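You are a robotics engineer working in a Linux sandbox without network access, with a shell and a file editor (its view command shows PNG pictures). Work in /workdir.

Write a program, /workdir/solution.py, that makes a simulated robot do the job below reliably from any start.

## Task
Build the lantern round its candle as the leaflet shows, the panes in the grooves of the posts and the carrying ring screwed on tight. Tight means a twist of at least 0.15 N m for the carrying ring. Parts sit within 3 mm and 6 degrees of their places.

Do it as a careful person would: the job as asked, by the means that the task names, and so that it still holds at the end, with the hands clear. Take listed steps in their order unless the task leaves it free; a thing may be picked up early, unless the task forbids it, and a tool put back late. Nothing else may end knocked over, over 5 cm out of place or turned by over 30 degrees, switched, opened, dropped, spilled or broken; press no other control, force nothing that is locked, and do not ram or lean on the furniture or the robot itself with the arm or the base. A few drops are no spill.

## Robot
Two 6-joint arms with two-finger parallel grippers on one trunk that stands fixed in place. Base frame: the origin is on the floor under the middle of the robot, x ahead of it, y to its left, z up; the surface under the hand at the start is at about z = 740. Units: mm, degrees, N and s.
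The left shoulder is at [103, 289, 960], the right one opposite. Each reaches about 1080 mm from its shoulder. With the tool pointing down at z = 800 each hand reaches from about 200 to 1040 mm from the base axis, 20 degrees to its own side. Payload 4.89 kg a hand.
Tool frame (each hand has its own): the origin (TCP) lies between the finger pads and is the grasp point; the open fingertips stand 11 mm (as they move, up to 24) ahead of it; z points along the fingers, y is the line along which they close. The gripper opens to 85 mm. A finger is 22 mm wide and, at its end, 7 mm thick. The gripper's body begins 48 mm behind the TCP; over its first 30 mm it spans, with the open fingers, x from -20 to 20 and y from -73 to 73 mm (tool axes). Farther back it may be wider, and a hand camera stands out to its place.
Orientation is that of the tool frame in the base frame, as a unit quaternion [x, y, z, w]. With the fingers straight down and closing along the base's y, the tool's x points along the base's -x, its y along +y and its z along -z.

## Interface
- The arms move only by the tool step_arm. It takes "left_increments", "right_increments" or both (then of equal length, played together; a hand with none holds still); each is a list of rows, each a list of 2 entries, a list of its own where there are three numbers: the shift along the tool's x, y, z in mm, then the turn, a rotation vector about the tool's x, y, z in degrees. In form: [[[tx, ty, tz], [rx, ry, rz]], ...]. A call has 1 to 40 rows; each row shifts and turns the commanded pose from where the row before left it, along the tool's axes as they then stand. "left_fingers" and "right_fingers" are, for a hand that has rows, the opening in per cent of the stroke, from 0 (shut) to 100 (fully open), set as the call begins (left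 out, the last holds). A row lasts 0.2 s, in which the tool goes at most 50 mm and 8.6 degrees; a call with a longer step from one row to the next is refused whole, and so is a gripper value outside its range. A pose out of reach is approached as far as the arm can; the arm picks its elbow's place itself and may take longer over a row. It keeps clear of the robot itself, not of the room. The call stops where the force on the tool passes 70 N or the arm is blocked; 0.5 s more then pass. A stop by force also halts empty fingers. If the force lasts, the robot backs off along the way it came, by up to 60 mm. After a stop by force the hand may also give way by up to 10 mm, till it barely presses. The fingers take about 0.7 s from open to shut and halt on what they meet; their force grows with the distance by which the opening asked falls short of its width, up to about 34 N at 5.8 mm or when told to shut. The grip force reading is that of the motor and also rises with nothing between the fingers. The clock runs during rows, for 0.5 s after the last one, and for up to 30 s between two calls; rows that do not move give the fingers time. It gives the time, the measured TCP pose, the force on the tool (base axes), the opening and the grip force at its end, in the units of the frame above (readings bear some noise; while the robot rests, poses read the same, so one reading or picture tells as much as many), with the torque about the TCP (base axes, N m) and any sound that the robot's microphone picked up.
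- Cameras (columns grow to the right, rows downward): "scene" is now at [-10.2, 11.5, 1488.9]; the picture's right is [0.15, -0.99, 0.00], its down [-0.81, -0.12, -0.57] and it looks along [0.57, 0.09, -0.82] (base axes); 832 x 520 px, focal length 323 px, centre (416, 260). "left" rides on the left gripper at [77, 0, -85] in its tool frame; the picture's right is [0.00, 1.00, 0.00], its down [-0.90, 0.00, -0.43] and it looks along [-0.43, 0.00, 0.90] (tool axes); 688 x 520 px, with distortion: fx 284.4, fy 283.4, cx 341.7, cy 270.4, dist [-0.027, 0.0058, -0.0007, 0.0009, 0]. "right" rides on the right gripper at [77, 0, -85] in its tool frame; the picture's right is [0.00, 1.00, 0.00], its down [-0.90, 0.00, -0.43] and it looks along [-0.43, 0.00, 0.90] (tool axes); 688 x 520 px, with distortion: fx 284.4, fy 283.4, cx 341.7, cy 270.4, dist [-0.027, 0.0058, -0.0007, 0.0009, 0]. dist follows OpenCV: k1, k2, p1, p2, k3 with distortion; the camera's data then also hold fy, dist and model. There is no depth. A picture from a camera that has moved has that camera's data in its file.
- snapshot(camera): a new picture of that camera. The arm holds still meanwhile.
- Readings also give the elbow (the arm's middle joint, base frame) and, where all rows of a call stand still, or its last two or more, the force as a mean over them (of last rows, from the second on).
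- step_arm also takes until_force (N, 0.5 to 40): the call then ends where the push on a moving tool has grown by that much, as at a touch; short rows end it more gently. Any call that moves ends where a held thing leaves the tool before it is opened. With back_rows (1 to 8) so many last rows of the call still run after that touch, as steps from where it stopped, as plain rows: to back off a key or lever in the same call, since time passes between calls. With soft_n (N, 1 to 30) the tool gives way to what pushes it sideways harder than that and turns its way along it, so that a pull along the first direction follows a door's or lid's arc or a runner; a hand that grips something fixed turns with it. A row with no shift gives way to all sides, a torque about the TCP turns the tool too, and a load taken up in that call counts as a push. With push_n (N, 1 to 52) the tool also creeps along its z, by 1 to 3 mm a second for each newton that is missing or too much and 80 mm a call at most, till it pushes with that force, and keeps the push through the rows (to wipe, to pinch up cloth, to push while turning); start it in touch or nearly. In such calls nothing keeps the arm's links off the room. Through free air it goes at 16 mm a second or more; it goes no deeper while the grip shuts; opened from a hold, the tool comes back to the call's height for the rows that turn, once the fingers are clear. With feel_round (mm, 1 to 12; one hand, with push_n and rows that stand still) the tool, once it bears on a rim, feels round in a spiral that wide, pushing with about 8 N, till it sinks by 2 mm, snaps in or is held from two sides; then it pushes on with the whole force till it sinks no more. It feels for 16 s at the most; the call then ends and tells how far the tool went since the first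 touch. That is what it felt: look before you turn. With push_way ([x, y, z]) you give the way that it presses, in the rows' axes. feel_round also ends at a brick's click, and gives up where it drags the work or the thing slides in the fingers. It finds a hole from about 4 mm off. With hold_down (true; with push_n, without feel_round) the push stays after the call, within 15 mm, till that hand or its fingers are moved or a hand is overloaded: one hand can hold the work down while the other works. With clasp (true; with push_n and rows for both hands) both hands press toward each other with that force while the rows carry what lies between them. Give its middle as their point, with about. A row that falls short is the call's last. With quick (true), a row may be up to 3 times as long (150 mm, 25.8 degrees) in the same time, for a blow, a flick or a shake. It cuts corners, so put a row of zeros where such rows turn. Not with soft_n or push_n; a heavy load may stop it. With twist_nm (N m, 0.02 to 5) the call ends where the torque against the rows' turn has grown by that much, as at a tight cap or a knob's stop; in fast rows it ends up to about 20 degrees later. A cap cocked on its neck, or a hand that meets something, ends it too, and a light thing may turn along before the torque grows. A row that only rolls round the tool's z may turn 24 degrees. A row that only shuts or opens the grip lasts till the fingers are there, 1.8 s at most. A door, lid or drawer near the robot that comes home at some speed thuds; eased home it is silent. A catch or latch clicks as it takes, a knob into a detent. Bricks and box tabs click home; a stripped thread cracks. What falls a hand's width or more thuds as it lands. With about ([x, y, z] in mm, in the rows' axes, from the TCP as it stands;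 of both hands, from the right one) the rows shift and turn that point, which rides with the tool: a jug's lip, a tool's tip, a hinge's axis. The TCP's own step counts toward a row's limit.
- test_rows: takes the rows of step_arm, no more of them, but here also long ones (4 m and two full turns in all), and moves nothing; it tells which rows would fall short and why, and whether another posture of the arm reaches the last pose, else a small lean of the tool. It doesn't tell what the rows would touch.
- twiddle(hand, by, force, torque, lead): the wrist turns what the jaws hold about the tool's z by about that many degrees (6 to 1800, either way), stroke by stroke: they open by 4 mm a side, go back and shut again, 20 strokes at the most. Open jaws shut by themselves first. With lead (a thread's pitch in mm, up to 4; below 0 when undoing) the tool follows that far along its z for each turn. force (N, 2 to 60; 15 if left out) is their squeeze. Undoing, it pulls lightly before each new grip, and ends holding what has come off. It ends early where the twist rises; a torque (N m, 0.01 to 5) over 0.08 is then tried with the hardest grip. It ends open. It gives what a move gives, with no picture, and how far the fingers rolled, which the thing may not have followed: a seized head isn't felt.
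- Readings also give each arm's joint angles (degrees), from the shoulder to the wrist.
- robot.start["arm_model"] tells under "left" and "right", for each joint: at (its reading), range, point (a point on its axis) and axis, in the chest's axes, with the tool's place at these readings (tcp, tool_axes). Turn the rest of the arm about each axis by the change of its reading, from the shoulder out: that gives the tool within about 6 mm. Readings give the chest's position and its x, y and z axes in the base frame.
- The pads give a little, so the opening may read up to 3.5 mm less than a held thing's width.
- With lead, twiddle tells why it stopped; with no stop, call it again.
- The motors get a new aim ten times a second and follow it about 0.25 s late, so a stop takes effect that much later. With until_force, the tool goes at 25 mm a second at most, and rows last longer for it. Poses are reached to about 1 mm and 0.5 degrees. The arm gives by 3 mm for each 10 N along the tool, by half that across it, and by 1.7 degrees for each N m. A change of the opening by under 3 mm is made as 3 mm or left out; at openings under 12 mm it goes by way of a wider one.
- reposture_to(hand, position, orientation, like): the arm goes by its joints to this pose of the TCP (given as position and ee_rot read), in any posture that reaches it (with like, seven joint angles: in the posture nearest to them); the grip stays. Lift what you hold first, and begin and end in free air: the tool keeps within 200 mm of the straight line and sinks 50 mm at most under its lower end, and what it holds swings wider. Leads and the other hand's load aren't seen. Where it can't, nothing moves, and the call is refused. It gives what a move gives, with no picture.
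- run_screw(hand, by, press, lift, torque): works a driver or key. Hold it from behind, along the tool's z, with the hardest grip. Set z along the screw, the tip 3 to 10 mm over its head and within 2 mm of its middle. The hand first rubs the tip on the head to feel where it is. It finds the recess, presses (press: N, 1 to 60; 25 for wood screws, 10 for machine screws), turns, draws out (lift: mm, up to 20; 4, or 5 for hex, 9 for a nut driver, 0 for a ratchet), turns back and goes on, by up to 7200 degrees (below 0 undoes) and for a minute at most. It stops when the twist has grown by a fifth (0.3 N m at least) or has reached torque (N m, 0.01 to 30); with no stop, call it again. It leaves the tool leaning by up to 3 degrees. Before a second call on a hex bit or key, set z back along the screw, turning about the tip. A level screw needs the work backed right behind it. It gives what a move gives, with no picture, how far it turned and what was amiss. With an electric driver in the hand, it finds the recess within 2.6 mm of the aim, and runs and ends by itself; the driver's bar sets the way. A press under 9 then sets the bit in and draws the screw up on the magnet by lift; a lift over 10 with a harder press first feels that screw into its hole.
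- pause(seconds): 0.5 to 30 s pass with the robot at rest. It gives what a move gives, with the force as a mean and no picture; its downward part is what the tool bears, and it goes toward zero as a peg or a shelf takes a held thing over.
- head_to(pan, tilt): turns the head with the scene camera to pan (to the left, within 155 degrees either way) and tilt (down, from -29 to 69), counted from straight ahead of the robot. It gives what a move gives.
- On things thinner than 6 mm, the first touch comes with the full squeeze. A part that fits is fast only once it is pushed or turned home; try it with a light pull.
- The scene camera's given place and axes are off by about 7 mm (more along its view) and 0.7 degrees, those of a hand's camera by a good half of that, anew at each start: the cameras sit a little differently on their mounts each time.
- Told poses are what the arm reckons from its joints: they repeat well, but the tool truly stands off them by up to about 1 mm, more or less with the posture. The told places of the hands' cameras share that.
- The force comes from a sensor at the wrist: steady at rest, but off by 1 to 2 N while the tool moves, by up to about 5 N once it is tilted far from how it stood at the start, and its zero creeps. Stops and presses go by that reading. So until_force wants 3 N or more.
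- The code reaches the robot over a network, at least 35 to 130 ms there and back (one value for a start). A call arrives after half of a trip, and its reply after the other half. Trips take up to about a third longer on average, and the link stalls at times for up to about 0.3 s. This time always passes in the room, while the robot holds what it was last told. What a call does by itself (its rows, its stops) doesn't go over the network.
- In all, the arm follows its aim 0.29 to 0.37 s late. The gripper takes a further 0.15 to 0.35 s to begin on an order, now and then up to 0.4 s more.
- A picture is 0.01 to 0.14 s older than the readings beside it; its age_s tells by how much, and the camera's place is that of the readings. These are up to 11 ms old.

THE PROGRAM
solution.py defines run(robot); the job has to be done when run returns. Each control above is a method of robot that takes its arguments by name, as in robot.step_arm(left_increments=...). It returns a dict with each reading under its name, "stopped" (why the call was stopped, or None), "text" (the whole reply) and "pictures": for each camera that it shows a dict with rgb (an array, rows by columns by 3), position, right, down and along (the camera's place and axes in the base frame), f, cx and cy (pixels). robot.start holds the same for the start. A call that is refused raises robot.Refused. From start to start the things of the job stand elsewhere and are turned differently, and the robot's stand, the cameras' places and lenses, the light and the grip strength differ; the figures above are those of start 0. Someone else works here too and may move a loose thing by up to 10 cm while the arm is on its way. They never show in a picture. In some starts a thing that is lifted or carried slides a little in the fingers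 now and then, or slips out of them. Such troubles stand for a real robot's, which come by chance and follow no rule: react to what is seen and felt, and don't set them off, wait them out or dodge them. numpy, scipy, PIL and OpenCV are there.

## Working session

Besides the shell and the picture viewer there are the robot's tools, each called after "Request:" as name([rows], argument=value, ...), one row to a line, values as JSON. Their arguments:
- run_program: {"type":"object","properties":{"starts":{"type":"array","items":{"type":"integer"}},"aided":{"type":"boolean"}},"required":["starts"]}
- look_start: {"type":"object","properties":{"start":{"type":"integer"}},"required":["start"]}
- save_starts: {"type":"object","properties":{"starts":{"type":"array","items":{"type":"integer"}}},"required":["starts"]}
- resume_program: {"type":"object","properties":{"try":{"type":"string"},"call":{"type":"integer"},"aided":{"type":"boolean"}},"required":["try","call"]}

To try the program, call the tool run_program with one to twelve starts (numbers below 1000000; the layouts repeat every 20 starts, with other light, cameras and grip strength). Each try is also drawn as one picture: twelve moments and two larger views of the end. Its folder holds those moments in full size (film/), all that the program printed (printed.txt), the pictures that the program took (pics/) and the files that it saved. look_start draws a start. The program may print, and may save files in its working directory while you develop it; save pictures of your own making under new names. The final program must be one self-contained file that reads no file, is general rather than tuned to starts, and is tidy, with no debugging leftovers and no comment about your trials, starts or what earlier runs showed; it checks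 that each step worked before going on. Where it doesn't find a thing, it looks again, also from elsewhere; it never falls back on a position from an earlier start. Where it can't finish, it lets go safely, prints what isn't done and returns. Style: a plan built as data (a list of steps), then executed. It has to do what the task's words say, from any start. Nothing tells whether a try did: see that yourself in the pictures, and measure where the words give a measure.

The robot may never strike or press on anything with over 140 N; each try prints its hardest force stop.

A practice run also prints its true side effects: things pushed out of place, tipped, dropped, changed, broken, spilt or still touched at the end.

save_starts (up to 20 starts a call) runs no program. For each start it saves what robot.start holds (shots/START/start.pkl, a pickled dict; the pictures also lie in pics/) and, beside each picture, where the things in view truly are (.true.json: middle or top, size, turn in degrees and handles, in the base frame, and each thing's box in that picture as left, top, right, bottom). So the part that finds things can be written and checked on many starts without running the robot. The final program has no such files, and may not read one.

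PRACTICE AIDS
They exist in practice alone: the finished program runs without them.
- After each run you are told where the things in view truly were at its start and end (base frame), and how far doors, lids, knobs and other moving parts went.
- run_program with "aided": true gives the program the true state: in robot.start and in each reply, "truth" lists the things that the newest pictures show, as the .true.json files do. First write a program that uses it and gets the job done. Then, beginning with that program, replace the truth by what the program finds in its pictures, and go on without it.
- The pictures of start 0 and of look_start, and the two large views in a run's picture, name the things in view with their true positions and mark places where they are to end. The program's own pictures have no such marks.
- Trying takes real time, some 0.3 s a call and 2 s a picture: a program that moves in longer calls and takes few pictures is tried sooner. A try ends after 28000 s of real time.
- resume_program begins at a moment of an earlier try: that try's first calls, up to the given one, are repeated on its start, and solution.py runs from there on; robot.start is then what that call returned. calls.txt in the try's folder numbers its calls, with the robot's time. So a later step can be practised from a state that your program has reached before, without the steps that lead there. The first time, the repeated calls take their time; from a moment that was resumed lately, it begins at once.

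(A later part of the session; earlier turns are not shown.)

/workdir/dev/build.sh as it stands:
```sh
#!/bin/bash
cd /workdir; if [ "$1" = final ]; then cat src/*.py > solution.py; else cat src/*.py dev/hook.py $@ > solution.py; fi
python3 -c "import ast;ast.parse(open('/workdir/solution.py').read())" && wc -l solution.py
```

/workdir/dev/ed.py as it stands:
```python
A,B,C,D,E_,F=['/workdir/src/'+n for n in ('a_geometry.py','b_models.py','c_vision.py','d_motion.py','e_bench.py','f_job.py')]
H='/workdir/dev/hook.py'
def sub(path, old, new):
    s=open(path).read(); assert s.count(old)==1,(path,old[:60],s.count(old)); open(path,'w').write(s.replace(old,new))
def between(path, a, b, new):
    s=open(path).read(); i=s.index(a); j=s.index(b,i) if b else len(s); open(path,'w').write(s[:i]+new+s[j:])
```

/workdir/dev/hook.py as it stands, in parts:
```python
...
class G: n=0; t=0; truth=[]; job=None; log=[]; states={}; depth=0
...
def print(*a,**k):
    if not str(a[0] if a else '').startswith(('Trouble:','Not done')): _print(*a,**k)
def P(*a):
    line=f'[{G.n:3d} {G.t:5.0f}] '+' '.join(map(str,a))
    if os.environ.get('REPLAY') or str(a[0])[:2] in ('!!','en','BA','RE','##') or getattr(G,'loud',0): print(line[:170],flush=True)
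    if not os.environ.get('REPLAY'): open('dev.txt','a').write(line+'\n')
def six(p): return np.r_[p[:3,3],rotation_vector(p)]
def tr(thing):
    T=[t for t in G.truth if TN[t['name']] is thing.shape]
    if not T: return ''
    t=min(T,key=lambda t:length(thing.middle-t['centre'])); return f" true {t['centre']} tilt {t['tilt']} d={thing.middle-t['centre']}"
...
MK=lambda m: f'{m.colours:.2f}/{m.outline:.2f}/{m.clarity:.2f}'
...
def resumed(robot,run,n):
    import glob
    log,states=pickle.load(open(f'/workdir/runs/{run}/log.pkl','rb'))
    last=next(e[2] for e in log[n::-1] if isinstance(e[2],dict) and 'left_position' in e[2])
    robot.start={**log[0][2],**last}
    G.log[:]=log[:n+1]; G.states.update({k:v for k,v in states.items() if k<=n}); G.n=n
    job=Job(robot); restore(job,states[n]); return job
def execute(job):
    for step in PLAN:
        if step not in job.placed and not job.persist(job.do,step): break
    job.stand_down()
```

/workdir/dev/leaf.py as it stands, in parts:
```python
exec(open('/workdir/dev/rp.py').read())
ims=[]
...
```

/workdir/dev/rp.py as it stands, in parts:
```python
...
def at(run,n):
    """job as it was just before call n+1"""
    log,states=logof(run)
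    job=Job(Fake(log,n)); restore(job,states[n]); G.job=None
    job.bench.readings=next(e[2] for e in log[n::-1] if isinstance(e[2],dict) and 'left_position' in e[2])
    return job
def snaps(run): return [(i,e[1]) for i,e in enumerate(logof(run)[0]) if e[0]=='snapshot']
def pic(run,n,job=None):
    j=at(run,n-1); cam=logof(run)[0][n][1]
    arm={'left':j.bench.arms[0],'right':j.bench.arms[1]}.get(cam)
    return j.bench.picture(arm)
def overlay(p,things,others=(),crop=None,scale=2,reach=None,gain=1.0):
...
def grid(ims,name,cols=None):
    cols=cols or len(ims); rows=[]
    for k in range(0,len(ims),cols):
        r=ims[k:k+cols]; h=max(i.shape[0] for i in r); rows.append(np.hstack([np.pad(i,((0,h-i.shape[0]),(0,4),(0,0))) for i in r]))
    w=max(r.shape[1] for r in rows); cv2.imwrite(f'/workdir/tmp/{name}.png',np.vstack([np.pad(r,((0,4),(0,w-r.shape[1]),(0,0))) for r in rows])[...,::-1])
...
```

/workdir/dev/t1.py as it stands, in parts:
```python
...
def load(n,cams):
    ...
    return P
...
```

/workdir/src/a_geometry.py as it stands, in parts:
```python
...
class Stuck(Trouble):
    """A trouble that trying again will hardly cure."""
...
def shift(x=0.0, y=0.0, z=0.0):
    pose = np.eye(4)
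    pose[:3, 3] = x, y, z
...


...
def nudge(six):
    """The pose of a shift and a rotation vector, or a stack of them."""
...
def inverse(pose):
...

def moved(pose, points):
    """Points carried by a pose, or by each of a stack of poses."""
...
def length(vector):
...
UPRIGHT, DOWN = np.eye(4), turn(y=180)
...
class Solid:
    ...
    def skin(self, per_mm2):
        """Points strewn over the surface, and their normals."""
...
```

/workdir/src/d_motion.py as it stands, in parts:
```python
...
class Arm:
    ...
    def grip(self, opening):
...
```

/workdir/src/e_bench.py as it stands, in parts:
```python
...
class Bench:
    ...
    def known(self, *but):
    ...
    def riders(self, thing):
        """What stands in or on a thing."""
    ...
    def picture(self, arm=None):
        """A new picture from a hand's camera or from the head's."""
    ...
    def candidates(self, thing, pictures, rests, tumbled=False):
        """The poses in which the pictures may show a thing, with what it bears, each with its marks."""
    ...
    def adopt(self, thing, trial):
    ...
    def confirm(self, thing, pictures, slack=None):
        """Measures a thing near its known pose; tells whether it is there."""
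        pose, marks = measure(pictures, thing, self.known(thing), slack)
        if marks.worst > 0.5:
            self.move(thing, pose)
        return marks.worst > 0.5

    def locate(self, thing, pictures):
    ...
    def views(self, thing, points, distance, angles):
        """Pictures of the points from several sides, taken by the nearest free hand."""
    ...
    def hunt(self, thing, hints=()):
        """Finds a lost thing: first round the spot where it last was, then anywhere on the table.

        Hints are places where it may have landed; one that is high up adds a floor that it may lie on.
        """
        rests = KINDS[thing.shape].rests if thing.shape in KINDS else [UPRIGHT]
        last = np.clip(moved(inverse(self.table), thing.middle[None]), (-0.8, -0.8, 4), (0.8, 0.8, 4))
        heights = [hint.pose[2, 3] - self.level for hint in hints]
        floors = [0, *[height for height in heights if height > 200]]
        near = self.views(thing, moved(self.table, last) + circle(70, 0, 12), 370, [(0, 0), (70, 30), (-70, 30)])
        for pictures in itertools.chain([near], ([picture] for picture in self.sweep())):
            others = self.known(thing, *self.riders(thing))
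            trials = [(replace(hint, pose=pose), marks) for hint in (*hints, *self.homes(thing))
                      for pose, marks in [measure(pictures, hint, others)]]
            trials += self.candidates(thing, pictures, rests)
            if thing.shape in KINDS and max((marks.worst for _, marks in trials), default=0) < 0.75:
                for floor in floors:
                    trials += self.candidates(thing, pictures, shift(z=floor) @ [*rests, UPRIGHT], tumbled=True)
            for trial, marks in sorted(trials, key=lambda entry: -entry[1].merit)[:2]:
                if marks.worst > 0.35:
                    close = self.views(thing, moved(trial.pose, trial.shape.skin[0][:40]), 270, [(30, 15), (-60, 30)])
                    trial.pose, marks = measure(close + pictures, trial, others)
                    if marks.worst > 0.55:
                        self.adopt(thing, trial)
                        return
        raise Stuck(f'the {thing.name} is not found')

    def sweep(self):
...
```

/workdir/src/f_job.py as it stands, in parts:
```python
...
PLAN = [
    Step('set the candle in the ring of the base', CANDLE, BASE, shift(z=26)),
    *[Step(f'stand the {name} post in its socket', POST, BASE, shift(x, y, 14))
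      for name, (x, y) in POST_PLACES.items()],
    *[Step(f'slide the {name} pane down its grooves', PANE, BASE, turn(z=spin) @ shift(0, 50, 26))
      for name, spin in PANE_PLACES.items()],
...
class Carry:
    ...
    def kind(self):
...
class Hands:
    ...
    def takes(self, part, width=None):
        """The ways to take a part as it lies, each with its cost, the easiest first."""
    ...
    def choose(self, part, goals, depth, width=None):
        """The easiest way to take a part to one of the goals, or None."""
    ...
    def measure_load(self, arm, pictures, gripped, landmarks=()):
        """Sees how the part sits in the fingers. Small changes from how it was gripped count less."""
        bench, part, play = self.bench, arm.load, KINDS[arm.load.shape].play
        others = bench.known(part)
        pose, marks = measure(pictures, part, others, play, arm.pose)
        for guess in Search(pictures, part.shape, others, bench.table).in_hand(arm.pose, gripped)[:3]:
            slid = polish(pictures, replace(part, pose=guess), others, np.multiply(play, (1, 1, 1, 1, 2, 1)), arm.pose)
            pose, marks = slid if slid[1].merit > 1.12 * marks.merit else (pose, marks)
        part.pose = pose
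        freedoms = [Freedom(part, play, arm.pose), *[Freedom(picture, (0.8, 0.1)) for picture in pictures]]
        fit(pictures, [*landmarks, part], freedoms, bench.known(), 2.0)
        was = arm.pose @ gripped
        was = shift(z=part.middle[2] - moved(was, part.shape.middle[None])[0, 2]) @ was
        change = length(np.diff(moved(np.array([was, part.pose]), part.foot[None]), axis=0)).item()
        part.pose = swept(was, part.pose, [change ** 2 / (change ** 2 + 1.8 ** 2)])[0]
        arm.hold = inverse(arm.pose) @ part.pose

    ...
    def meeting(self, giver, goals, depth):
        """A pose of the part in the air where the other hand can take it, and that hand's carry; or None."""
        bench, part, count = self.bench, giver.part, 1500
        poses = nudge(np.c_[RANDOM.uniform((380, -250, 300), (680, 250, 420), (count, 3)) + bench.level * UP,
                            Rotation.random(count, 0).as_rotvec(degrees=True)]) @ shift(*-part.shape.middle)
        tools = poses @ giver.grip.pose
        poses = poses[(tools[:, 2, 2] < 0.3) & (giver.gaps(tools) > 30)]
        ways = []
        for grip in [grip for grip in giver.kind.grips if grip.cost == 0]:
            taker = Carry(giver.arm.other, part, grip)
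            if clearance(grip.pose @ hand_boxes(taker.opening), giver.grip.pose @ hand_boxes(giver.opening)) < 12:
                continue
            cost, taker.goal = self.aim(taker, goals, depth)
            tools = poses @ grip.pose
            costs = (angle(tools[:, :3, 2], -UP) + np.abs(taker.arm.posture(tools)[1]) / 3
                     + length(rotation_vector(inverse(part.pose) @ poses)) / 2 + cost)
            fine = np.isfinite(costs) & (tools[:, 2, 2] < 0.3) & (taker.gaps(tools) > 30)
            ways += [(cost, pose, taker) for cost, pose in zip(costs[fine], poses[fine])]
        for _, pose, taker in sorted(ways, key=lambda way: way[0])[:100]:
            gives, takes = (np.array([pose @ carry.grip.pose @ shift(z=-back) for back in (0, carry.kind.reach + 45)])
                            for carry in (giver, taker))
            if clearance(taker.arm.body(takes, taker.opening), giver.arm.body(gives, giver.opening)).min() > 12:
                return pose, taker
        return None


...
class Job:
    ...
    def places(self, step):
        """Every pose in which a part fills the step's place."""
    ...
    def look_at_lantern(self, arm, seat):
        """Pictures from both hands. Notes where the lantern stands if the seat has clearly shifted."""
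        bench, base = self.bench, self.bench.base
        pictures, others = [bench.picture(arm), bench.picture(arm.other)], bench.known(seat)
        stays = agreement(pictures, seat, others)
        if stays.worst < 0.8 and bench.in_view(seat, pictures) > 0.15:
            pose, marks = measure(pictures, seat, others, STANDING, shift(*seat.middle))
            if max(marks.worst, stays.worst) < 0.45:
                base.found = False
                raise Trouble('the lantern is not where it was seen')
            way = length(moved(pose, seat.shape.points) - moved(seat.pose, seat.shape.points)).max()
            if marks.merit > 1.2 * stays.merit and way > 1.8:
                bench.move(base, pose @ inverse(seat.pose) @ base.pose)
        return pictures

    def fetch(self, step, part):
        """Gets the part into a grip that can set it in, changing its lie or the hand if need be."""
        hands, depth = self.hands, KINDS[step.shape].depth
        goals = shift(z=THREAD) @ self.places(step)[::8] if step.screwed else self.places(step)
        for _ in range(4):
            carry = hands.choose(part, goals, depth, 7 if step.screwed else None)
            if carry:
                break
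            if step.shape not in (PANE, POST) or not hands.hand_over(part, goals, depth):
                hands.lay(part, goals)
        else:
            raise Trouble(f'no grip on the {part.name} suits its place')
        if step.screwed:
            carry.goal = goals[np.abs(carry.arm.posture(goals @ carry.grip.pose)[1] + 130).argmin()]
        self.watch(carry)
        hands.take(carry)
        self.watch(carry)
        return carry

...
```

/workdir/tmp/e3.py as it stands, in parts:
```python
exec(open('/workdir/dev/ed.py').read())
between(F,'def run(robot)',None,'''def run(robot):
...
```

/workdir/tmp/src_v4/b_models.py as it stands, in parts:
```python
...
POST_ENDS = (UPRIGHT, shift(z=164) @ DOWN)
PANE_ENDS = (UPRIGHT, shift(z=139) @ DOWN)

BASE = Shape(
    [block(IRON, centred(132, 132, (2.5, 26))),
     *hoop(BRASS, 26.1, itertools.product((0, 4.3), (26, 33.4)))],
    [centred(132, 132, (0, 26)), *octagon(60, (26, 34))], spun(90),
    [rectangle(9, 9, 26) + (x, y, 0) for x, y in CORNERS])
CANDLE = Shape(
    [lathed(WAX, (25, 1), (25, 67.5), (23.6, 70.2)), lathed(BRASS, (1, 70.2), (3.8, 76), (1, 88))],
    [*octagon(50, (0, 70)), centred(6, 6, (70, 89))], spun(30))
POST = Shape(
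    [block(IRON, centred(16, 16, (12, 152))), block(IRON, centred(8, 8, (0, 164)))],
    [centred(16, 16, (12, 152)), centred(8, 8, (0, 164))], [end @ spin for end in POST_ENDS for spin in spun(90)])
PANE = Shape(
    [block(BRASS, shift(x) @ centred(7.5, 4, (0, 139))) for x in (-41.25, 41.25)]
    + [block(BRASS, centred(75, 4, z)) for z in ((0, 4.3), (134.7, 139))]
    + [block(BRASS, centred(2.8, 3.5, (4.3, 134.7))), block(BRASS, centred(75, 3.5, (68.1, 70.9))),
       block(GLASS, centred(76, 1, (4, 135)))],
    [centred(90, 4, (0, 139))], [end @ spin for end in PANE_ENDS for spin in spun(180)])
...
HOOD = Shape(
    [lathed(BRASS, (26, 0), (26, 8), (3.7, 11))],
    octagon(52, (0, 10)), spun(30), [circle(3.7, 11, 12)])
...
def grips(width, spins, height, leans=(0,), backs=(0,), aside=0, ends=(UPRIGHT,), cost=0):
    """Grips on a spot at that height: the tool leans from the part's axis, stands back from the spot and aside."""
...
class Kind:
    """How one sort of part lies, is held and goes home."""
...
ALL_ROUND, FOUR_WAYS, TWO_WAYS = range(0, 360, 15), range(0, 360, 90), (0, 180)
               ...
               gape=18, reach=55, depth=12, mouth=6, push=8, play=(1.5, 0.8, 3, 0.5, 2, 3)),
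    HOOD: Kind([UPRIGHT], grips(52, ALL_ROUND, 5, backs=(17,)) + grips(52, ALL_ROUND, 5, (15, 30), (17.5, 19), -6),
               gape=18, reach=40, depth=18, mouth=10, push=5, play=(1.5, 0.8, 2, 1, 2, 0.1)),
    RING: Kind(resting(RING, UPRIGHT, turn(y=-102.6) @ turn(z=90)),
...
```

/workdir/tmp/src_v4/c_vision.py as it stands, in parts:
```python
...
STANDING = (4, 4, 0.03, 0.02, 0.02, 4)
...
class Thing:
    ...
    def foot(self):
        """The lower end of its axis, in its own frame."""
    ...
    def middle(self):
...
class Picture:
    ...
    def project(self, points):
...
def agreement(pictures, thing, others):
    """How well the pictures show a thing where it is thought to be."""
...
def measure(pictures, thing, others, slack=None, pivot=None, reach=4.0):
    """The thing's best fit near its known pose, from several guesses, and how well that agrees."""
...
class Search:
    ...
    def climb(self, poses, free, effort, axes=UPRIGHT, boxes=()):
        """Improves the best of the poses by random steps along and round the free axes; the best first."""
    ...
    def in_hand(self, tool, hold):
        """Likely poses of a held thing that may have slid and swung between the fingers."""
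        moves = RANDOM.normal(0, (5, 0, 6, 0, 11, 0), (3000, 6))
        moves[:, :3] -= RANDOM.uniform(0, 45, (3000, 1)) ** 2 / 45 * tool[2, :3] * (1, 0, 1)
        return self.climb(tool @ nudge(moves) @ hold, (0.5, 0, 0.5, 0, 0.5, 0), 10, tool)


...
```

```bash
cd /workdir; python3 - <<'E'
import pickle
log,st=pickle.load(open('/workdir/runs/034_start62/log.pkl','rb'))
for n in (275,277,283,284,295,303,486):
    print(n,[(t['centre'],t['yaw'],t['tilt']) for t in log[n][2].get('truth',[]) if 'roof' in t['name'] or 'base' in t['name']])
log,st=pickle.load(open('/workdir/runs/034_start66/log.pkl','rb'))
for n in range(36,160):
    T=log[n][2].get('truth') if isinstance(log[n][2],dict) else None
    if T and log[n][0]=='snapshot' and n in (38,57,70,71,104,118,119,128,129,153,154): print(n,[(t['centre'],t['yaw'],t['tilt']) for t in T if 'base' in t['name'] or 'post'==t['name'][-4:] and t['centre'][1]<0])
E
awk -F'[][]' '{split($2,a," "); if (a[1]>=104 && a[1]<=130) print}' runs/034_start66/dev.txt | cut -c1-190 | grep -v cand
```

```text
275 [([417.0, -413.0, 778.0], 92.0, 0), ([490.0, 0.0, 757.0], -90.0, 0)]
277 [([417.0, -413.0, 778.0], 92.0, 0), ([490.0, 0.0, 757.0], -90.0, 0)]
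283 [([490.0, -1.0, 994.0], 88.0, 1), ([490.0, 0.0, 757.0], -90.0, 0)]
284 [([490.0, -1.0, 994.0], 88.0, 1), ([490.0, 0.0, 757.0], -90.0, 0)]
295 [([490.0, -1.0, 996.0], 88.0, 0), ([490.0, 0.0, 757.0], -90.0, 0)]
303 [([490.0, 0.0, 997.0], 88.0, 0), ([490.0, 0.0, 757.0], -90.0, 0)]
486 [([490.0, -1.0, 997.0], 90.0, 0), ([490.0, 0.0, 757.0], -90.0, 0)]
57 [([490.0, -50.0, 757.0], -90.0, 0)]
70 [([490.0, -50.0, 757.0], -90.0, 0)]
104 [([393.0, -101.0, 748.0], 49.0, 90), ([490.0, -50.0, 757.0], -90.0, 0)]
118 [([571.0, -102.0, 890.0], 180.0, 180), ([490.0, -50.0, 757.0], -90.0, 0)]
119 [([571.0, -103.0, 890.0], 180.0, 180), ([490.0, -50.0, 757.0], -90.0, 0)]
128 [([538.0, -154.0, 770.0], 167.0, 83), ([490.0, -50.0, 757.0], -90.0, 0)]
129 [([538.0, -154.0, 770.0], 167.0, 83), ([490.0, -50.0, 757.0], -90.0, 0)]
153 [([570.0, -104.0, 889.0], 179.0, 180), ([490.0, -50.0, 757.0], -90.0, 0)]
154 [([570.0, -104.0, 889.0], 179.0, 180), ([490.0, -50.0, 757.0], -90.0, 0)]
[104   296] ## hunted post 0.96/0.90/0.70 [ 392.2 -101.9  748.6] z.z=-0.00 in None true [393.0, -101.0, 748.0] tilt 90 d=[-0.8 -0.9  0.6]
[105   300] take right post cost 370 tool tilt 25
[107   305] sight 0.97/0.77/0.54 [ 392.5 -102.1  748.6] tilt 90.0 true [393.0, -101.0, 748.0] tilt 90 d=[-0.5 -1.1  0.6]
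[109   312] sight 0.97/0.82/0.57 [ 392.6 -102.   748.6] tilt 90.0 true [393.0, -101.0, 748.0] tilt 90 d=[-0.4 -1.   0.6]
[112   322] feel touch z 765.4 left 8.5 F [-0.3  0.2  0.6]
[113   323] sounded -1.0 tips 1.4
[114   324] held 16.0 F 25.7 [-0.5 -0.  -0.2 -0.   0.1 -0. ]
[119   339] BASE MOVED [489.1 -54.2 740.6  -0.    0.2  -0.7]
[119   339] in hand seen [-41.2   2.7  35.6  -0.3   1.1  -0. ] used [-41.3   2.7  35.5] ag 0.99/0.71/0.64 true [571.0, -103.0, 890.0] tilt 180 d=[ -3.  -12.4 -53.9]
[121   345] feel free z 967.0 left 1.4 F [ 0.3 -0.3 -0.1]
[124   350] feel free z 952.3 left 1.0 F [ 0.4 -0.5 -0.1]
[125   352] feel free z 942.2 left 1.1 F [ 0.3 -0.8  0.2]
[129   356] check False 0.82/0.19/0.10 free 0.86/0.61/0.39 true [538.0, -154.0, 770.0] tilt 83 d=[ 0.4 50.  62. ]
[129   356] !! do: Trouble the post is not seen in its place
[129   356] == stand the far right post in its socket
[129   356] hunt post from [ 538.4 -104.   832. ]
```

```bash
cd /workdir; cat > tmp/q.py <<'E'
exec(open('/workdir/dev/rp.py').read())
run='034_start66'
j=at(run,117); b=j.bench; arm=j.hands.carry.arm; part=arm.load
pics=[b.picture(arm),b.picture(arm.other)]
print([ (t.name,t.middle,t.found) for t in b.things if t.shape in (POST,CANDLE,BASE)])
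print(MK(agreement(pics,b.base,b.known(b.base))),[MK(agreement([p],b.base,b.known(b.base))) for p in pics])
pose,m=measure(pics,b.base,b.known(b.base),STANDING,shift(*b.base.middle)); print(six(pose),MK(m),[MK(agreement([p],replace(b.base,pose=pose),b.known(b.base))) for p in pics])
print(MK(agreement(pics,part,b.known(part))),[MK(agreement([p],part,b.known(part))) for p in pics])
grid([overlay(p,[b.base,part],b.known(),crop=(100,60,600,500),scale=1.4,gain=1.5) for p in pics],'a')
E
python3 tmp/q.py
```

```text
[('base', array([489.6, -51. , 758.6]), True), ('candle', array([489.8, -50.9, 811.1]), True), ('post', array([ 570.5, -102.3,  888.5]), True), ('post', array([400.6, 122.1, 838.6]), True), ('post', array([401.6, 170.1, 838.6]), True), ('post', array([402.7, 218.1, 838.6]), True)]
0.94/0.51/0.38 ['1.00/0.77/0.44', '0.93/0.45/0.36']
[489.1 -54.2 740.6  -0.    0.2  -0.7] 0.95/0.81/0.60 ['0.94/0.24/0.15', '0.95/0.98/0.74']
0.98/0.66/0.48 ['0.98/0.66/0.48', '0.00/0.00/0.00']
```

View /workdir/tmp/a.png

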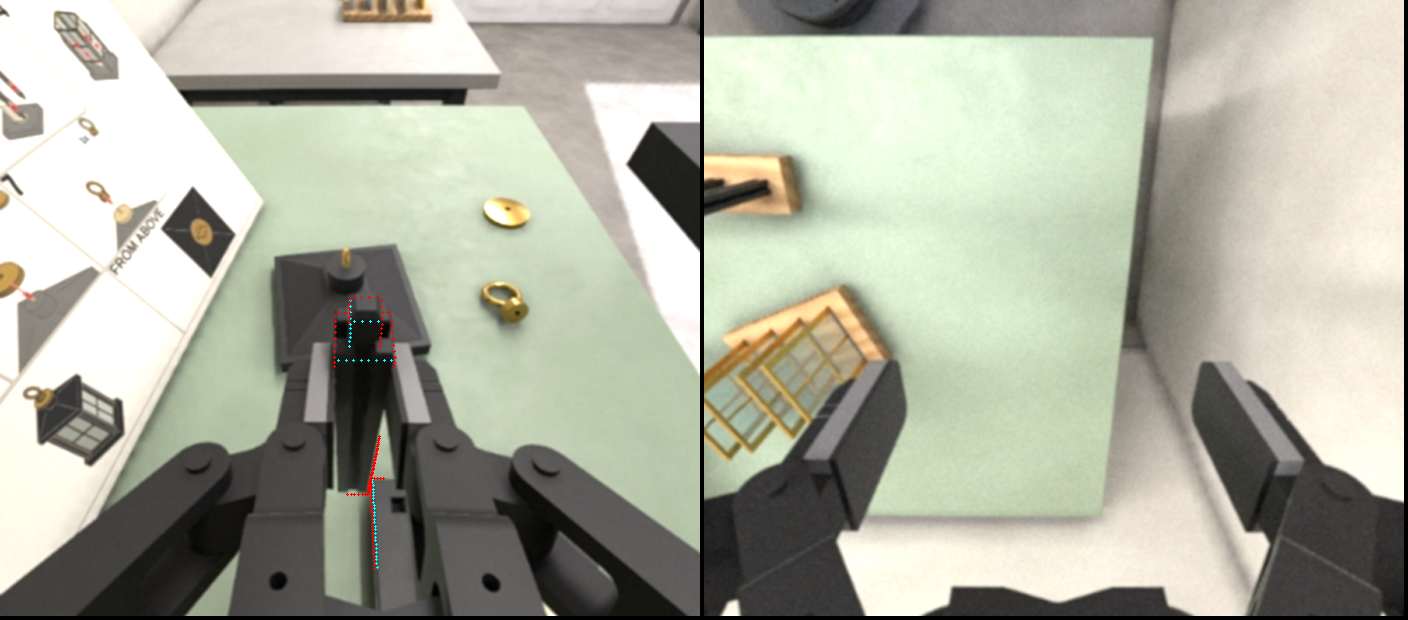

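```bash
cd /workdir; cat > tmp/q.py <<'E'
exec(open('/workdir/dev/rp.py').read())
ims=[]
for run,n in (('034_start64',306),('034_start64',331),('034_start71',285),('034_start62',518),('034_start69',365),('034_start60',328)):
    S=[i for i,c in snaps(run) if i<=n][-5:]
    j=at(run,n); b=j.bench; hood=next(t for t in b.things if t.shape is HOOD); pics=[pic(run,i) for i in S]
    out=[]
    for end in (UPRIGHT,shift(z=11)@DOWN):
        t=replace(hood,pose=hood.pose@end); t.pose,m=measure(pics[-2:]+pics[:3],t,b.known(hood)); out.append(MK(m)); 
    print(run,n,out)
    ims+=[overlay(p,[],crop=(*(c:=p.project(hood.middle[None])[0].astype(int))-40,*c+40),scale=2) for p in pics[-2:]]
grid(ims,'a',6)
E
python3 tmp/q.py; grep -A8 "hunt roof" runs/034_start67/dev.txt | head -12 | cut -c1-200
```

```text
034_start64 306 ['0.99/0.80/0.68', '0.99/0.90/0.77']
034_start64 331 ['0.98/0.87/0.77', '0.99/0.95/0.84']
034_start71 285 ['0.99/0.98/0.90', '0.97/0.80/0.74']
034_start62 518 ['0.98/0.89/0.76', '0.97/0.79/0.68']
034_start69 365 ['0.99/0.95/0.84', '0.97/0.82/0.72']
034_start60 328 ['0.99/0.90/0.63', '0.99/0.90/0.63']
[245   610] hunt roof from [ 600.6   -8.7 1009.4]
[252   630]  cand roof 3p tumbled=False 0.96/0.06/0.02 [ 669. -317.  779.] 1.00 | 0.97/0.05/0.02 [ 660. -363.  779.] 1.00
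[252   630]  cand roof 3p tumbled=True 0.95/0.14/0.10 [ 653. -291.  813.] 0.70 | 0.84/0.22/0.11 [595.  16. 947.] 0.99
[254   651]  cand roof 1p tumbled=False 0.97/0.36/0.30 [809. -21. 779.] 1.00 | 0.96/0.32/0.27 [808. -20. 779.] 1.00
[254   651]  cand roof 1p tumbled=True 0.88/0.47/0.42 [720. -19. 817.] 0.79 | 0.93/0.43/0.37 [747. -23. 803.] 0.92
[264   696]  cand roof 1p tumbled=False 0.98/0.15/0.13 [650. 138. 779.] 1.00 | 0.97/0.11/0.08 [676. 118. 779.] 1.00
[264   696]  cand roof 1p tumbled=True 0.95/0.30/0.14 [670. 115. 793.] 0.97 | 0.94/0.27/0.13 [648.  86. 823.] 0.96
[267   712]  cand roof 1p tumbled=False 0.98/0.12/0.04 [ 666. -226.  779.] 1.00 | 0.93/0.10/0.03 [ 661. -227.  779.] 1.00
[267   712]  cand roof 1p tumbled=True 0.99/0.21/0.09 [ 629. -116.  842.] 0.77 | 0.98/0.18/0.09 [ 641. -132.  825.] 0.83
--
[299   837] hunt roof from [ 600.6   -8.7 1009.4]
[306   864]  cand roof 3p tumbled=False 0.96/0.05/0.01 [ 662. -333.  779.] 1.00 | 0.97/0.04/0.01 [ 661. -330.  779.] 1.00
```

View /workdir/tmp/a.png

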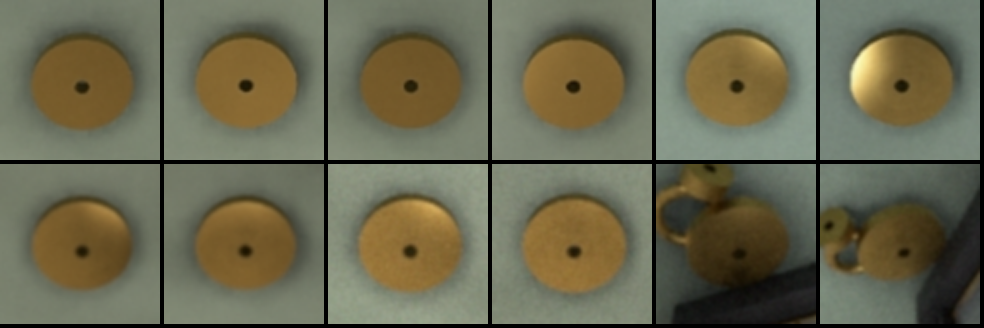

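```bash
cd /workdir; cat > tmp/e.py <<'E'
exec(open('/workdir/dev/ed.py').read())
sub(B,"""PANE_ENDS = (UPRIGHT, shift(z=139) @ DOWN)
""","""PANE_ENDS = (UPRIGHT, shift(z=139) @ DOWN)
HOOD_SIDES = (UPRIGHT, shift(z=11) @ DOWN)
""")
sub(B,"""    HOOD: Kind([UPRIGHT], grips(52, ALL_ROUND, 5, backs=(17,)) + grips(52, ALL_ROUND, 5, (15, 30), (17.5, 19), -6),
""","""    HOOD: Kind(list(HOOD_SIDES),
               grips(52, ALL_ROUND, 5, backs=(17,), ends=HOOD_SIDES)
               + grips(52, ALL_ROUND, 5, (15, 30), (17.5, 19), -6, HOOD_SIDES),
""")
sub(E_,"floors = [0, *[height for height in heights if height > 200]]","floors = [0, *[height for height in heights if height > 100]]")
sub(E_,"""                if marks.worst > 0.35:
                    close = self.views(thing, moved(trial.pose, trial.shape.skin[0][:40]), 270, [(30, 15), (-60, 30)])
                    trial.pose, marks = measure(close + pictures, trial, others)
                    if marks.worst > 0.55:
                        self.adopt(thing, trial)
                        return
        raise Stuck(f'the {thing.name} is not found')
""","""                if marks.worst > 0.35 and self.inspect(thing, trial, pictures):
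                    return
        raise Stuck(f'the {thing.name} is not found')

    def inspect(self, thing, trial, pictures):
        \"\"\"Looks closely at what may be the thing, and adopts it if it is. Only this tells the hood's sides apart.\"\"\"
        close = self.views(thing, moved(trial.pose, trial.shape.skin[0][:40]), 270, [(30, 15), (-60, 30)])
        fits = [measure(close + pictures, replace(trial, pose=trial.pose @ side), self.known(thing, *self.riders(thing)))
                for side in (HOOD_SIDES if thing.shape is HOOD else [UPRIGHT])]
        trial.pose, marks = max(fits, key=lambda entry: entry[1].merit + 0.01 * entry[0][2, 2])
        if marks.worst > 0.55:
            self.adopt(thing, trial)
        return marks.worst > 0.55
""")
sub(F,"""        for grip in [grip for grip in giver.kind.grips if grip.cost == 0]:
""","""        for grip in [grip for grip in giver.kind.grips if grip.cost == giver.kind.grips[0].cost]:
""")
sub(F,"if step.shape not in (PANE, POST) or not","if step.shape not in (PANE, POST, HOOD) or not")
sub(F,"""        change = length(np.diff(moved(np.array([was, part.pose]), part.foot[None]), axis=0)).item()
""","""        before, now = moved(np.array([was, part.pose]), part.shape.points)
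        change = length((now - before)[now[:, 2] < now[:, 2].min() + 5, :2]).max()
""")
sub(C,"""        return self.climb(tool @ nudge(moves) @ hold, (0.5, 0, 0.5, 0, 0.5, 0), 10, tool)
""","""        poses = self.climb(tool @ nudge(moves) @ hold, (0.5, 0, 0.5, 0, 0.5, 0), 10, tool)
        x, _, z = moved(inverse(tool) @ poses, self.shape.skin[0]).T
        return poses[((np.abs(x) < 12) & (np.abs(z) < 25)).any(0)]
""")
sub(C,'''"""Likely poses of a held thing that may have slid and swung between the fingers."""''','''"""Likely poses of a held thing that may have slid and swung, but still lies between the pads."""''')
sub(F,'''        """Pictures from both hands. Notes where the lantern stands if the seat has clearly shifted."""
        bench, base = self.bench, self.bench.base
        pictures, others = [bench.picture(arm), bench.picture(arm.other)], bench.known(seat)
''','''        """Pictures from the working and the watching hand. Notes it if the lantern has clearly shifted."""
        bench, base, others = self.bench, self.bench.base, self.bench.known(seat)
        pictures = [bench.picture(each) for each in (arm, arm.other) if each is arm or each.aim is self.lookout]
''')
E
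python3 tmp/e.py; awk 'length>120 {print FILENAME": "FNR": "length}' src/*.py
cat > tmp/q.py <<'E'
exec(open('/workdir/dev/rp.py').read())
import time
for run,n,name in (('034_start67',252,'roof'),('034_start66',402,'roof')):
    S=[i for i,c in snaps(run) if i<=n][-3:]; print(S)
    j=at(run,n); b=j.bench; t=next(t for t in b.things if t.name==name); pics=[pic(run,i) for i in S]; G.n=0
    c=sorted(b.candidates(t,pics,shift(z=166.5)@[UPRIGHT,UPRIGHT],True),key=lambda e:-e[1].merit)
    print([(MK(m),x.middle.round(),round(x.pose[2,2],2)) for x,m in c],tr(c[0][0]))
    grid([overlay(p,[c[0][0]],b.known(),scale=1.5,gain=1.5) for p in pics],'a' if n<300 else 'b')
# hand-over of an upside-down hood
j=at('034_start64',306); b=j.bench; hood=next(t for t in b.things if t.shape is HOOD); hood.found=True; b.wary=False
hood.pose=hood.pose@HOOD_SIDES[1]; goals=j.places(PLAN[-2]); t0=time.time()
print(j.hands.choose(hood,goals,18),time.time()-t0)
for cost,giver in j.hands.takes(hood)[:12]:
    m=j.hands.meeting(giver,goals,18); print(giver.arm.name,round(cost),m and (six(m[0]),m[0][:3,2].round(2)),round(time.time()-t0))
E
python3 tmp/q.py
```

```text
src/e_bench.py: 218: 121
[248, 250, 252]
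[('0.96/0.49/0.32', array([601., -10., 955.]), np.float64(1.0)), ('0.92/0.32/0.20', array([600.,  -5., 954.]), np.float64(0.99)), ('0.93/0.28/0.16', array([602.,  -8., 956.]), np.float64(1.0)), ('0.90/0.18/0.10', array([609.,  -7., 945.]), np.float64(0.99)), ('0.82/0.18/0.08', array([610.,   6., 944.]), np.float64(0.99))]  true [601.0, -9.0, 957.0] tilt 0 d=[ 0.5 -1.3 -2.3]
[398, 400, 402]
[('0.97/0.30/0.21', array([488., -63., 955.]), np.float64(1.0)), ('0.92/0.28/0.20', array([481., -65., 950.]), np.float64(0.99)), ('0.89/0.25/0.17', array([481., -71., 945.]), np.float64(0.98)), ('0.92/0.16/0.10', array([482., -59., 949.]), np.float64(0.99)), ('0.86/0.16/0.09', array([503., -55., 929.]), np.float64(0.93))]  true [482.0, -62.0, 957.0] tilt 0 d=[ 5.7 -0.9 -2. ]
None 0.7349233627319336
right 384 (array([ 412.5, -179.4, 1080.3,    1.4, -117.6, -135. ]), array([-0. ,  1. ,  0.1])) 2
right 386 (array([ 456.2,  -96.2, 1118.5,    7.3,  -89.1,  -87. ]), array([-0.7,  0.7,  0.2])) 2
right 388 (array([ 527.8, -234.3, 1157.4,  -76.1,   32.3,   49. ]), array([-0.1,  1. ,  0.2])) 3
right 390 (array([ 439.8, -212.7, 1117.2,   27.6, -102.9, -131.1]), array([-0.4,  0.9,  0.2])) 3
right 392 (array([ 525.3,  -66. , 1091.4,  -42. ,  -65. ,  -46.3]), array([-0.5,  0.8,  0.3])) 4
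right 394 (array([ 454. ,  -80.7, 1128.5,  -20.8,  -76. ,  -10.1]), array([-0.9,  0.4,  0.2])) 4
right 395 (array([ 503.4,  166.5, 1153.4,   -7. ,  101. ,   39.8]), array([ 0.8,  0.5, -0.1])) 5
right 397 (array([ 593.9,  230.1, 1139.1,  -41. ,   92.5,   42.1]), array([ 0.6,  0.8, -0.1])) 6
right 399 (array([ 559.2,  224.9, 1126.1,  -35.6,  111.4,   73.1]), array([ 0.3,  0.9, -0.2])) 6
right 401 (array([ 395.2, -221.8, 1077.8,  -50.4,  -56.5,  -13.1]), array([-0.6,  0.7,  0.2])) 7
right 403 (array([ 420. , -216.3, 1160. ,  -50.4,  -56.5,  -13.1]), array([-0.6,  0.7,  0.2])) 7
right 405 (array([ 596.2,  196.1, 1133. ,  -17.6,  101.5,   65.4]), array([ 0.6,  0.8, -0.1])) 8
```

```bash
cd /workdir; cat > tmp/e.py <<'E'
exec(open('/workdir/dev/ed.py').read())
sub(E_,"""        fits = [measure(close + pictures, replace(trial, pose=trial.pose @ side), self.known(thing, *self.riders(thing)))
""","""        others = self.known(thing, *self.riders(thing))
        fits = [measure(close + pictures, replace(trial, pose=trial.pose @ side), others)
""")
sub(E_,"""        if marks.worst > 0.55:
            self.adopt(thing, trial)
        return marks.worst > 0.55
""","""        if marks.worst > 0.5:
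            self.adopt(thing, trial)
        return marks.worst > 0.5
""")
sub(E_,"if marks.worst > 0.35 and self.inspect","if marks.worst > 0.28 and self.inspect")
E
python3 tmp/e.py
cat > dev/res.sh <<'E'
#!/bin/bash
# build a program that goes on from any of RUN:CALL ..., chosen by the robot's time
cd /workdir; cat > tmp/res.py <<F
def dev_run(robot):
    def off(e):
        run,n=e.split(':'); return min(abs(float(l.split()[1])-robot.start['time_s']) for l in open(f'/workdir/runs/{run}/calls.txt') if l.split()[0]==n)
    run,n=min('$*'.split(),key=off).split(':'); P('## resume',run,n)
    execute(resumed(robot,run,int(n)))
F
dev/build.sh tmp/res.py
E
dev/res.sh 034_start67:245 034_start66:395 034_start64:295; head -3 runs/034_start67/calls.txt; grep -E "^(245) " runs/034_start67/calls.txt
```

```text
2095 solution.py
1 3.1 s step_arm
2 6.1 s step_arm
3 7.2 s head_to
245 610.3 s step_arm
```

Request:
resume_program(try="034_start64", call=295, aided=true)

```text
start 64: the program ran to its end; ended at 1118 s after 163 calls; force stops 0; side effects: none; picture: runs/035_start64/film.png
truly, at the start (base frame, mm): battery candle middle [432.0, -359.0, 784.0], turned -48.0 degrees; corner post middle [403.0, 303.0, 838.0], turned -76.0 degrees; corner post middle [415.0, 256.0, 838.0], turned -76.0 degrees; corner post middle [427.0, 210.0, 838.0], turned -76.0 degrees; corner post middle [439.0, 163.0, 838.0], turned -76.0 degrees; framed pane middle [605.0, 395.0, 818.0], turned -14.0 degrees; framed pane middle [595.0, 358.0, 818.0], turned -14.0 degrees; framed pane middle [583.0, 309.0, 818.0], turned -14.0 degrees; framed pane middle [574.0, 272.0, 818.0], turned -14.0 degrees; lantern roof middle [609.0, -184.0, 778.0], turned 170.0 degrees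; vent hood middle [443.0, -232.0, 745.0], turned 56.0 degrees; carrying ring middle [368.0, -39.0, 748.0], turned 39.0 degrees; leaflet middle [833.0, -190.0, 873.0], turned -94.0 degrees; pane holder middle [589.0, 333.0, 752.0], turned -104.0 degrees; lantern base middle [540.0, 50.0, 757.0], turned -90.0 degrees; post holder middle [421.0, 233.0, 754.0], turned -76.0 degrees
truly, at the end (base frame, mm): battery candle middle [540.0, 51.0, 811.0], turned -32.0 degrees; corner post middle [490.0, 100.0, 836.0], turned -90.0 degrees; corner post middle [590.0, 99.0, 836.0], turned -1.0 degrees; corner post middle [490.0, 0.0, 836.0], turned -1.0 degrees; corner post middle [590.0, -1.0, 836.0], turned -1.0 degrees; framed pane middle [540.0, 100.0, 836.0], turned -1.0 degrees; framed pane middle [490.0, 51.0, 836.0], turned -91.0 degrees; framed pane middle [590.0, 50.0, 836.0], turned -91.0 degrees; framed pane middle [539.0, 0.0, 836.0], turned -1.0 degrees; lantern roof middle [540.0, 50.0, 945.0], turned 179.0 degrees; vent hood middle [540.0, 49.0, 970.0], turned 88.0 degrees; carrying ring middle [540.0, 50.0, 1001.0], turned -49.0 degrees
[  0     0] ## resume 034_start64 295
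[306   737] ## hunted vent hood 0.99/0.74/0.62 [ 424.4 -142.3  747.1] z.z=-1.00 in None true [424.0, -143.0, 745.0] tilt 180 d=[0.4 0.7 2.1]
[306   737] ## hand over vent hood
[316   767] !! follow: Trouble the vent hood slipped out of the fingers
[327   795] ## hunted vent hood 0.98/0.87/0.77 [ 423.4 -135.6  747.1] z.z=-1.00 in None true [423.0, -136.0, 745.0] tilt 180 d=[0.4 0.4 2.1]
[327   795] ## hand over vent hood
[342   840] !! travel: Trouble the left arm finds no clear way
[342   840] ## hand over vent hood
[355   870] !! travel: Trouble the right arm finds no clear way
[458  1118] end; placed 12 real 771 cpu 37
```

Request:
resume_program(try="034_start66", call=395, aided=true)

```text
start 66: the program ran to its end; ended at 1377 s after 140 calls; force stops 0; side effects: none; picture: runs/036_start66/film.png
truly, at the start (base frame, mm): battery candle middle [391.0, -201.0, 784.0], turned -21.0 degrees; corner post middle [403.0, 219.0, 838.0], turned -91.0 degrees; corner post middle [402.0, 171.0, 838.0], turned -91.0 degrees; corner post middle [401.0, 123.0, 838.0], turned -91.0 degrees; corner post middle [400.0, 75.0, 838.0], turned -91.0 degrees; framed pane middle [593.0, 269.0, 818.0], turned 22.0 degrees; framed pane middle [608.0, 234.0, 818.0], turned 22.0 degrees; framed pane middle [627.0, 188.0, 818.0], turned 22.0 degrees; framed pane middle [642.0, 152.0, 818.0], turned 22.0 degrees; lantern roof middle [572.0, -286.0, 778.0], turned -172.0 degrees; vent hood middle [375.0, -428.0, 745.0], turned -127.0 degrees; carrying ring middle [416.0, -291.0, 748.0], turned 9.0 degrees; leaflet middle [809.0, -263.0, 873.0], turned -101.0 degrees; pane holder middle [618.0, 211.0, 752.0], turned -68.0 degrees; post holder middle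 [401.0, 147.0, 754.0], turned -91.0 degrees; lantern base middle [490.0, -50.0, 757.0], turned -90.0 degrees
truly, at the end (base frame, mm): battery candle middle [490.0, -51.0, 811.0], turned -27.0 degrees; corner post middle [440.0, 0.0, 836.0], turned 179.0 degrees; corner post middle [540.0, 0.0, 836.0], turned 0.0 degrees; corner post middle [440.0, -100.0, 836.0], turned -1.0 degrees; corner post middle [540.0, -100.0, 836.0], turned 179.0 degrees; framed pane middle [490.0, 0.0, 836.0], turned -1.0 degrees; framed pane middle [440.0, -50.0, 836.0], turned 90.0 degrees; framed pane middle [540.0, -50.0, 836.0], turned 89.0 degrees; framed pane middle [490.0, -100.0, 836.0], turned -1.0 degrees; lantern roof middle [490.0, -50.0, 945.0], turned 179.0 degrees; vent hood middle [490.0, -51.0, 970.0], turned -102.0 degrees; carrying ring middle [490.0, -50.0, 1001.0], turned -44.0 degrees
[  0     0] ## resume 034_start66 395
[406  1030] ## hunted roof 0.99/0.59/0.47 [482.  -63.1 957.4] z.z=1.00 in None true [482.0, -62.0, 957.0] tilt 0 d=[ 0.  -1.1  0.4]
[535  1377] end; placed 12 real 683 cpu 93
```

```bash
cd /workdir; awk '/hand over/{f=1} /== screw/{f=0} f' runs/035_start64/dev.txt | grep -v cand | sed -n '8,60p' | cut -c1-180; python3 - <<'E'
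import pickle
log,st=pickle.load(open('/workdir/runs/035_start64/log.pkl','rb'))
T=[e[2]['truth'] for e in log if isinstance(e[2],dict) and e[2].get('truth')]
print([t for t in T[-1] if 'hood' in t['name'] or 'ring' in t['name']])
E
```

```text
[315   765] held 52.0 F 22.8 [-0.3  0.  -0.1  0.   0.3 -0. ]
[316   767] STOP stopped in row 7 (right hand): the held thing left the tool; the commanded pose is now the measured one
[316   767] !! follow: Trouble the vent hood slipped out of the fingers
[317   774] == put the vent hood over the stud
[317   774] hunt vent hood from [ 425.1 -142.4  786.1]
[327   795] ## hunted vent hood 0.98/0.87/0.77 [ 423.4 -135.6  747.1] z.z=-1.00 in None true [423.0, -136.0, 745.0] tilt 180 d=[0.4 0.4 2.1]
[327   795] ## hand over vent hood
[327   795] take right vent hood cost 204 tool tilt 0
[329   801] sight 1.00/1.00/0.85 [ 423.5 -135.7  747.1] tilt 180.0 true [423.0, -136.0, 745.0] tilt 180 d=[0.5 0.3 2.1]
[331   809] sight 0.99/0.95/0.80 [ 423.5 -136.   747.1] tilt 180.0 true [423.0, -136.0, 745.0] tilt 180 d=[ 0.5 -0.   2.1]
[334   817] feel touch z 755.4 left 3.7 F [-0.8  0.   1.7]
[335   818] sounded -2.2 tips 1.7
[336   820] held 50.4 F 22.6 [ 0.2  0.   0.  -0.  -0.  -0. ]
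[339   827] in hand seen [ 1.6  0.6  5.5 -0.3  2.8  0. ] used [1.5 0.5 4.9] ag 0.98/0.96/0.82 true [398.0, -180.0, 1125.0] tilt 86 d=[ 1.6 -3.1 -0.1]
[339   827] take left vent hood cost 204 tool tilt 86
[341   836] sight 0.95/0.92/0.79 [ 398.9 -179.6 1126.1] tilt 86.9 true [398.0, -180.0, 1125.0] tilt 86 d=[0.9 0.4 1.1]
[342   840] !! travel: Trouble the left arm finds no clear way
[342   840] == put the vent hood over the stud
[342   840] ## hand over vent hood
[344   846] in hand seen [1.3 0.4 2.  0.3 2.8 0. ] used [0.9 0.3 1.4] ag 0.98/1.00/0.89 true [483.0, -106.0, 1128.0] tilt 79 d=[ 2.8 -2.  -0.7]
[344   846] take left vent hood cost 204 tool tilt 79
[346   849] sight 0.98/0.96/0.80 [ 483.6 -104.9 1128.9] tilt 80.2 true [483.0, -106.0, 1127.0] tilt 79 d=[0.6 1.1 1.9]
[348   852] sight 0.96/0.96/0.81 [ 483.7 -105.6 1128.9] tilt 80.2 true [483.0, -106.0, 1127.0] tilt 79 d=[0.7 0.4 1.9]
[352   861] held 52.0 F 22.7 [ 0.1 -0.  -1.4  0.   0.1 -0. ]
[355   870] !! travel: Trouble the right arm finds no clear way
[360   888] in hand seen [-0.5 -0.  -0.6 -0.5  1.1  0. ] used [-0.  -0.  -0.6] ag 0.97/0.96/0.75 true [541.0, 49.0, 1028.0] tilt 1 d=[0.6 0.  2.2]
[362   895] feel free z 1011.8 left 0.6 F [-0.5 -0.4  0.6]
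[366   901] feel free z 994.2 left 0.8 F [-1.6 -0.7  0.9]
[367   903] feel touch z 986.2 left 5.2 F [-1.8  0.7  1.9]
[371   906] check True 0.98/0.92/0.67 free 0.98/0.93/0.71 true [541.0, 49.0, 970.0] tilt 0 d=[0.3 0.5 1.7]
[{'name': 'vent hood', 'centre': [540.0, 49.0, 970.0], 'size': [52.0, 52.0, 11.0], 'yaw': 88.0, 'tilt': 0, 'foot_top_z': [964.0, 975.0]}, {'name': 'carrying ring', 'centre': [540.0, 50.0, 1001.0], 'size': [40.0, 23.0, 50.0], 'yaw': -49.0, 'tilt': 0, 'foot_top_z': [975.0, 1026.0]}]
```

```bash
cd /workdir; python3 - <<'E'
import glob,re,collections
C=collections.Counter()
for f in sorted(glob.glob('/workdir/runs/03[1-6]_start*/dev.txt')):
    L=open(f).read().split('\n'); step=''
    for i,l in enumerate(L):
        if '== ' in l: step=l.split('== ')[1].split()[0]+l.split()[-1]; 
        if ' feel ' in l and ' feel ' not in L[i+1] and 'sounded' not in L[i+1]:
            k=(step,'touch' in l,'miss' in L[i+1]); C[k]+=1
            if 'free' in l: print(f[14:26],step,l[:70],'|',L[i+1][12:80])
print(sorted(C.items()))
E
```

```text
034_start66/ standsocket [125   352] feel free z 942.2 left 1.1 F [ 0.3 -0.8  0.2] | check False 0.82/0.19/0.10 free 0.86/0.61/0.39 true [538.0, -154.0, 
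034_start71/ setposts [255   615] feel free z 971.7 left 5.2 F [ 0.1 -1.   5.6] | check True 0.98/0.69/0.50 free 0.98/0.69/0.50 true [540.0, 0.0, 945.
[(('putstud', True, False), 34), (('screwtight', True, False), 91), (('screwtight', True, True), 3), (('setbase', True, False), 36), (('setposts', False, False), 1), (('setposts', True, False), 35), (('setposts', True, True), 16), (('slidegrooves', True, False), 144), (('slidegrooves', True, True), 2), (('standsocket', False, False), 1), (('standsocket', True, False), 144), (('standsocket', True, True), 16)]
```

```bash
cd /workdir; grep -c " miss " runs/03[1-6]_start*/dev.txt | grep -v ":0" | tr '\n' ' '; echo; grep -B5 " miss " runs/032_start52/dev.txt | grep -E "in hand|miss|touch" | cut -c1-170 | head -30
```

```text
runs/031_start43/dev.txt:3 runs/031_start45/dev.txt:1 runs/031_start47/dev.txt:1 runs/031_start49/dev.txt:1 runs/032_start21/dev.txt:1 runs/032_start52/dev.txt:6 runs/032_start55/dev.txt:2 runs/034_start62/dev.txt:16 runs/034_start65/dev.txt:3 runs/034_start66/dev.txt:3 
[ 67   158] in hand seen [-1.9 -0.3 -1.2  0.3 -0.  -0. ] used [-1.  -0.1 -1.2] ag 0.95/0.91/0.83 true [542.0, -131.0, 888.0] tilt 1 d=[0.1 0.5 2.5]
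[ 71   166] feel touch z 895.0 left 6.5 F [ 0.2 -0.7 -1.8]
[ 72   168] miss (0, 0)
[ 75   170] in hand seen [-1.7  0.1 -1.3  0.2 -0.  -0. ] used [-0.8  0.1 -1.3] ag 0.94/0.92/0.84 true [541.0, -131.0, 887.0] tilt 0 d=[0.  0.5 2.4]
[ 80   180] feel touch z 893.8 left 5.1 F [ 0.1 -1.9 -0.4]
[ 81   182] miss (0, 1.5)
[ 84   184] in hand seen [-2.  -0.  -1.2  0.2 -0.  -0. ] used [-1.1 -0.  -1.2] ag 0.95/0.91/0.83 true [541.0, -131.0, 887.0] tilt 0 d=[0.2 0.5 2.3]
[ 89   194] feel touch z 894.4 left 5.5 F [-0.4 -0.2 -0.6]
[ 90   196] miss (0, -1.5)
[117   250] in hand seen [-3.3 -0.  -1.4  0.2 -1.   0. ] used [-2.5 -0.  -1.4] ag 0.95/0.85/0.71 true [444.0, -130.0, 888.0] tilt 1 d=[-0.6 -0.1  2.7]
[124   261] feel touch z 894.1 left 5.2 F [ 0.6  0.  -0.8]
[125   264] miss (0, 0)
[128   265] in hand seen [-2.9  0.1 -1.2  0.2 -0.9  0. ] used [-2.1  0.1 -1.2] ag 0.94/0.85/0.72 true [441.0, -130.0, 886.0] tilt 0 d=[0.2 0.6 2.6]
[132   274] feel touch z 895.8 left 7.2 F [-0.2 -0.6  0.3]
[133   276] miss (0, 1.5)
[136   277] in hand seen [-3.   0.2 -1.2  0.2 -0.9  0. ] used [-2.2  0.2 -1.2] ag 0.94/0.84/0.70 true [441.0, -129.0, 887.0] tilt 0 d=[-0.2 -0.2  2.9]
[140   286] feel touch z 894.1 left 5.5 F [ 0.1 -0.1 -0.5]
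[141   288] miss (0, -1.5)
```

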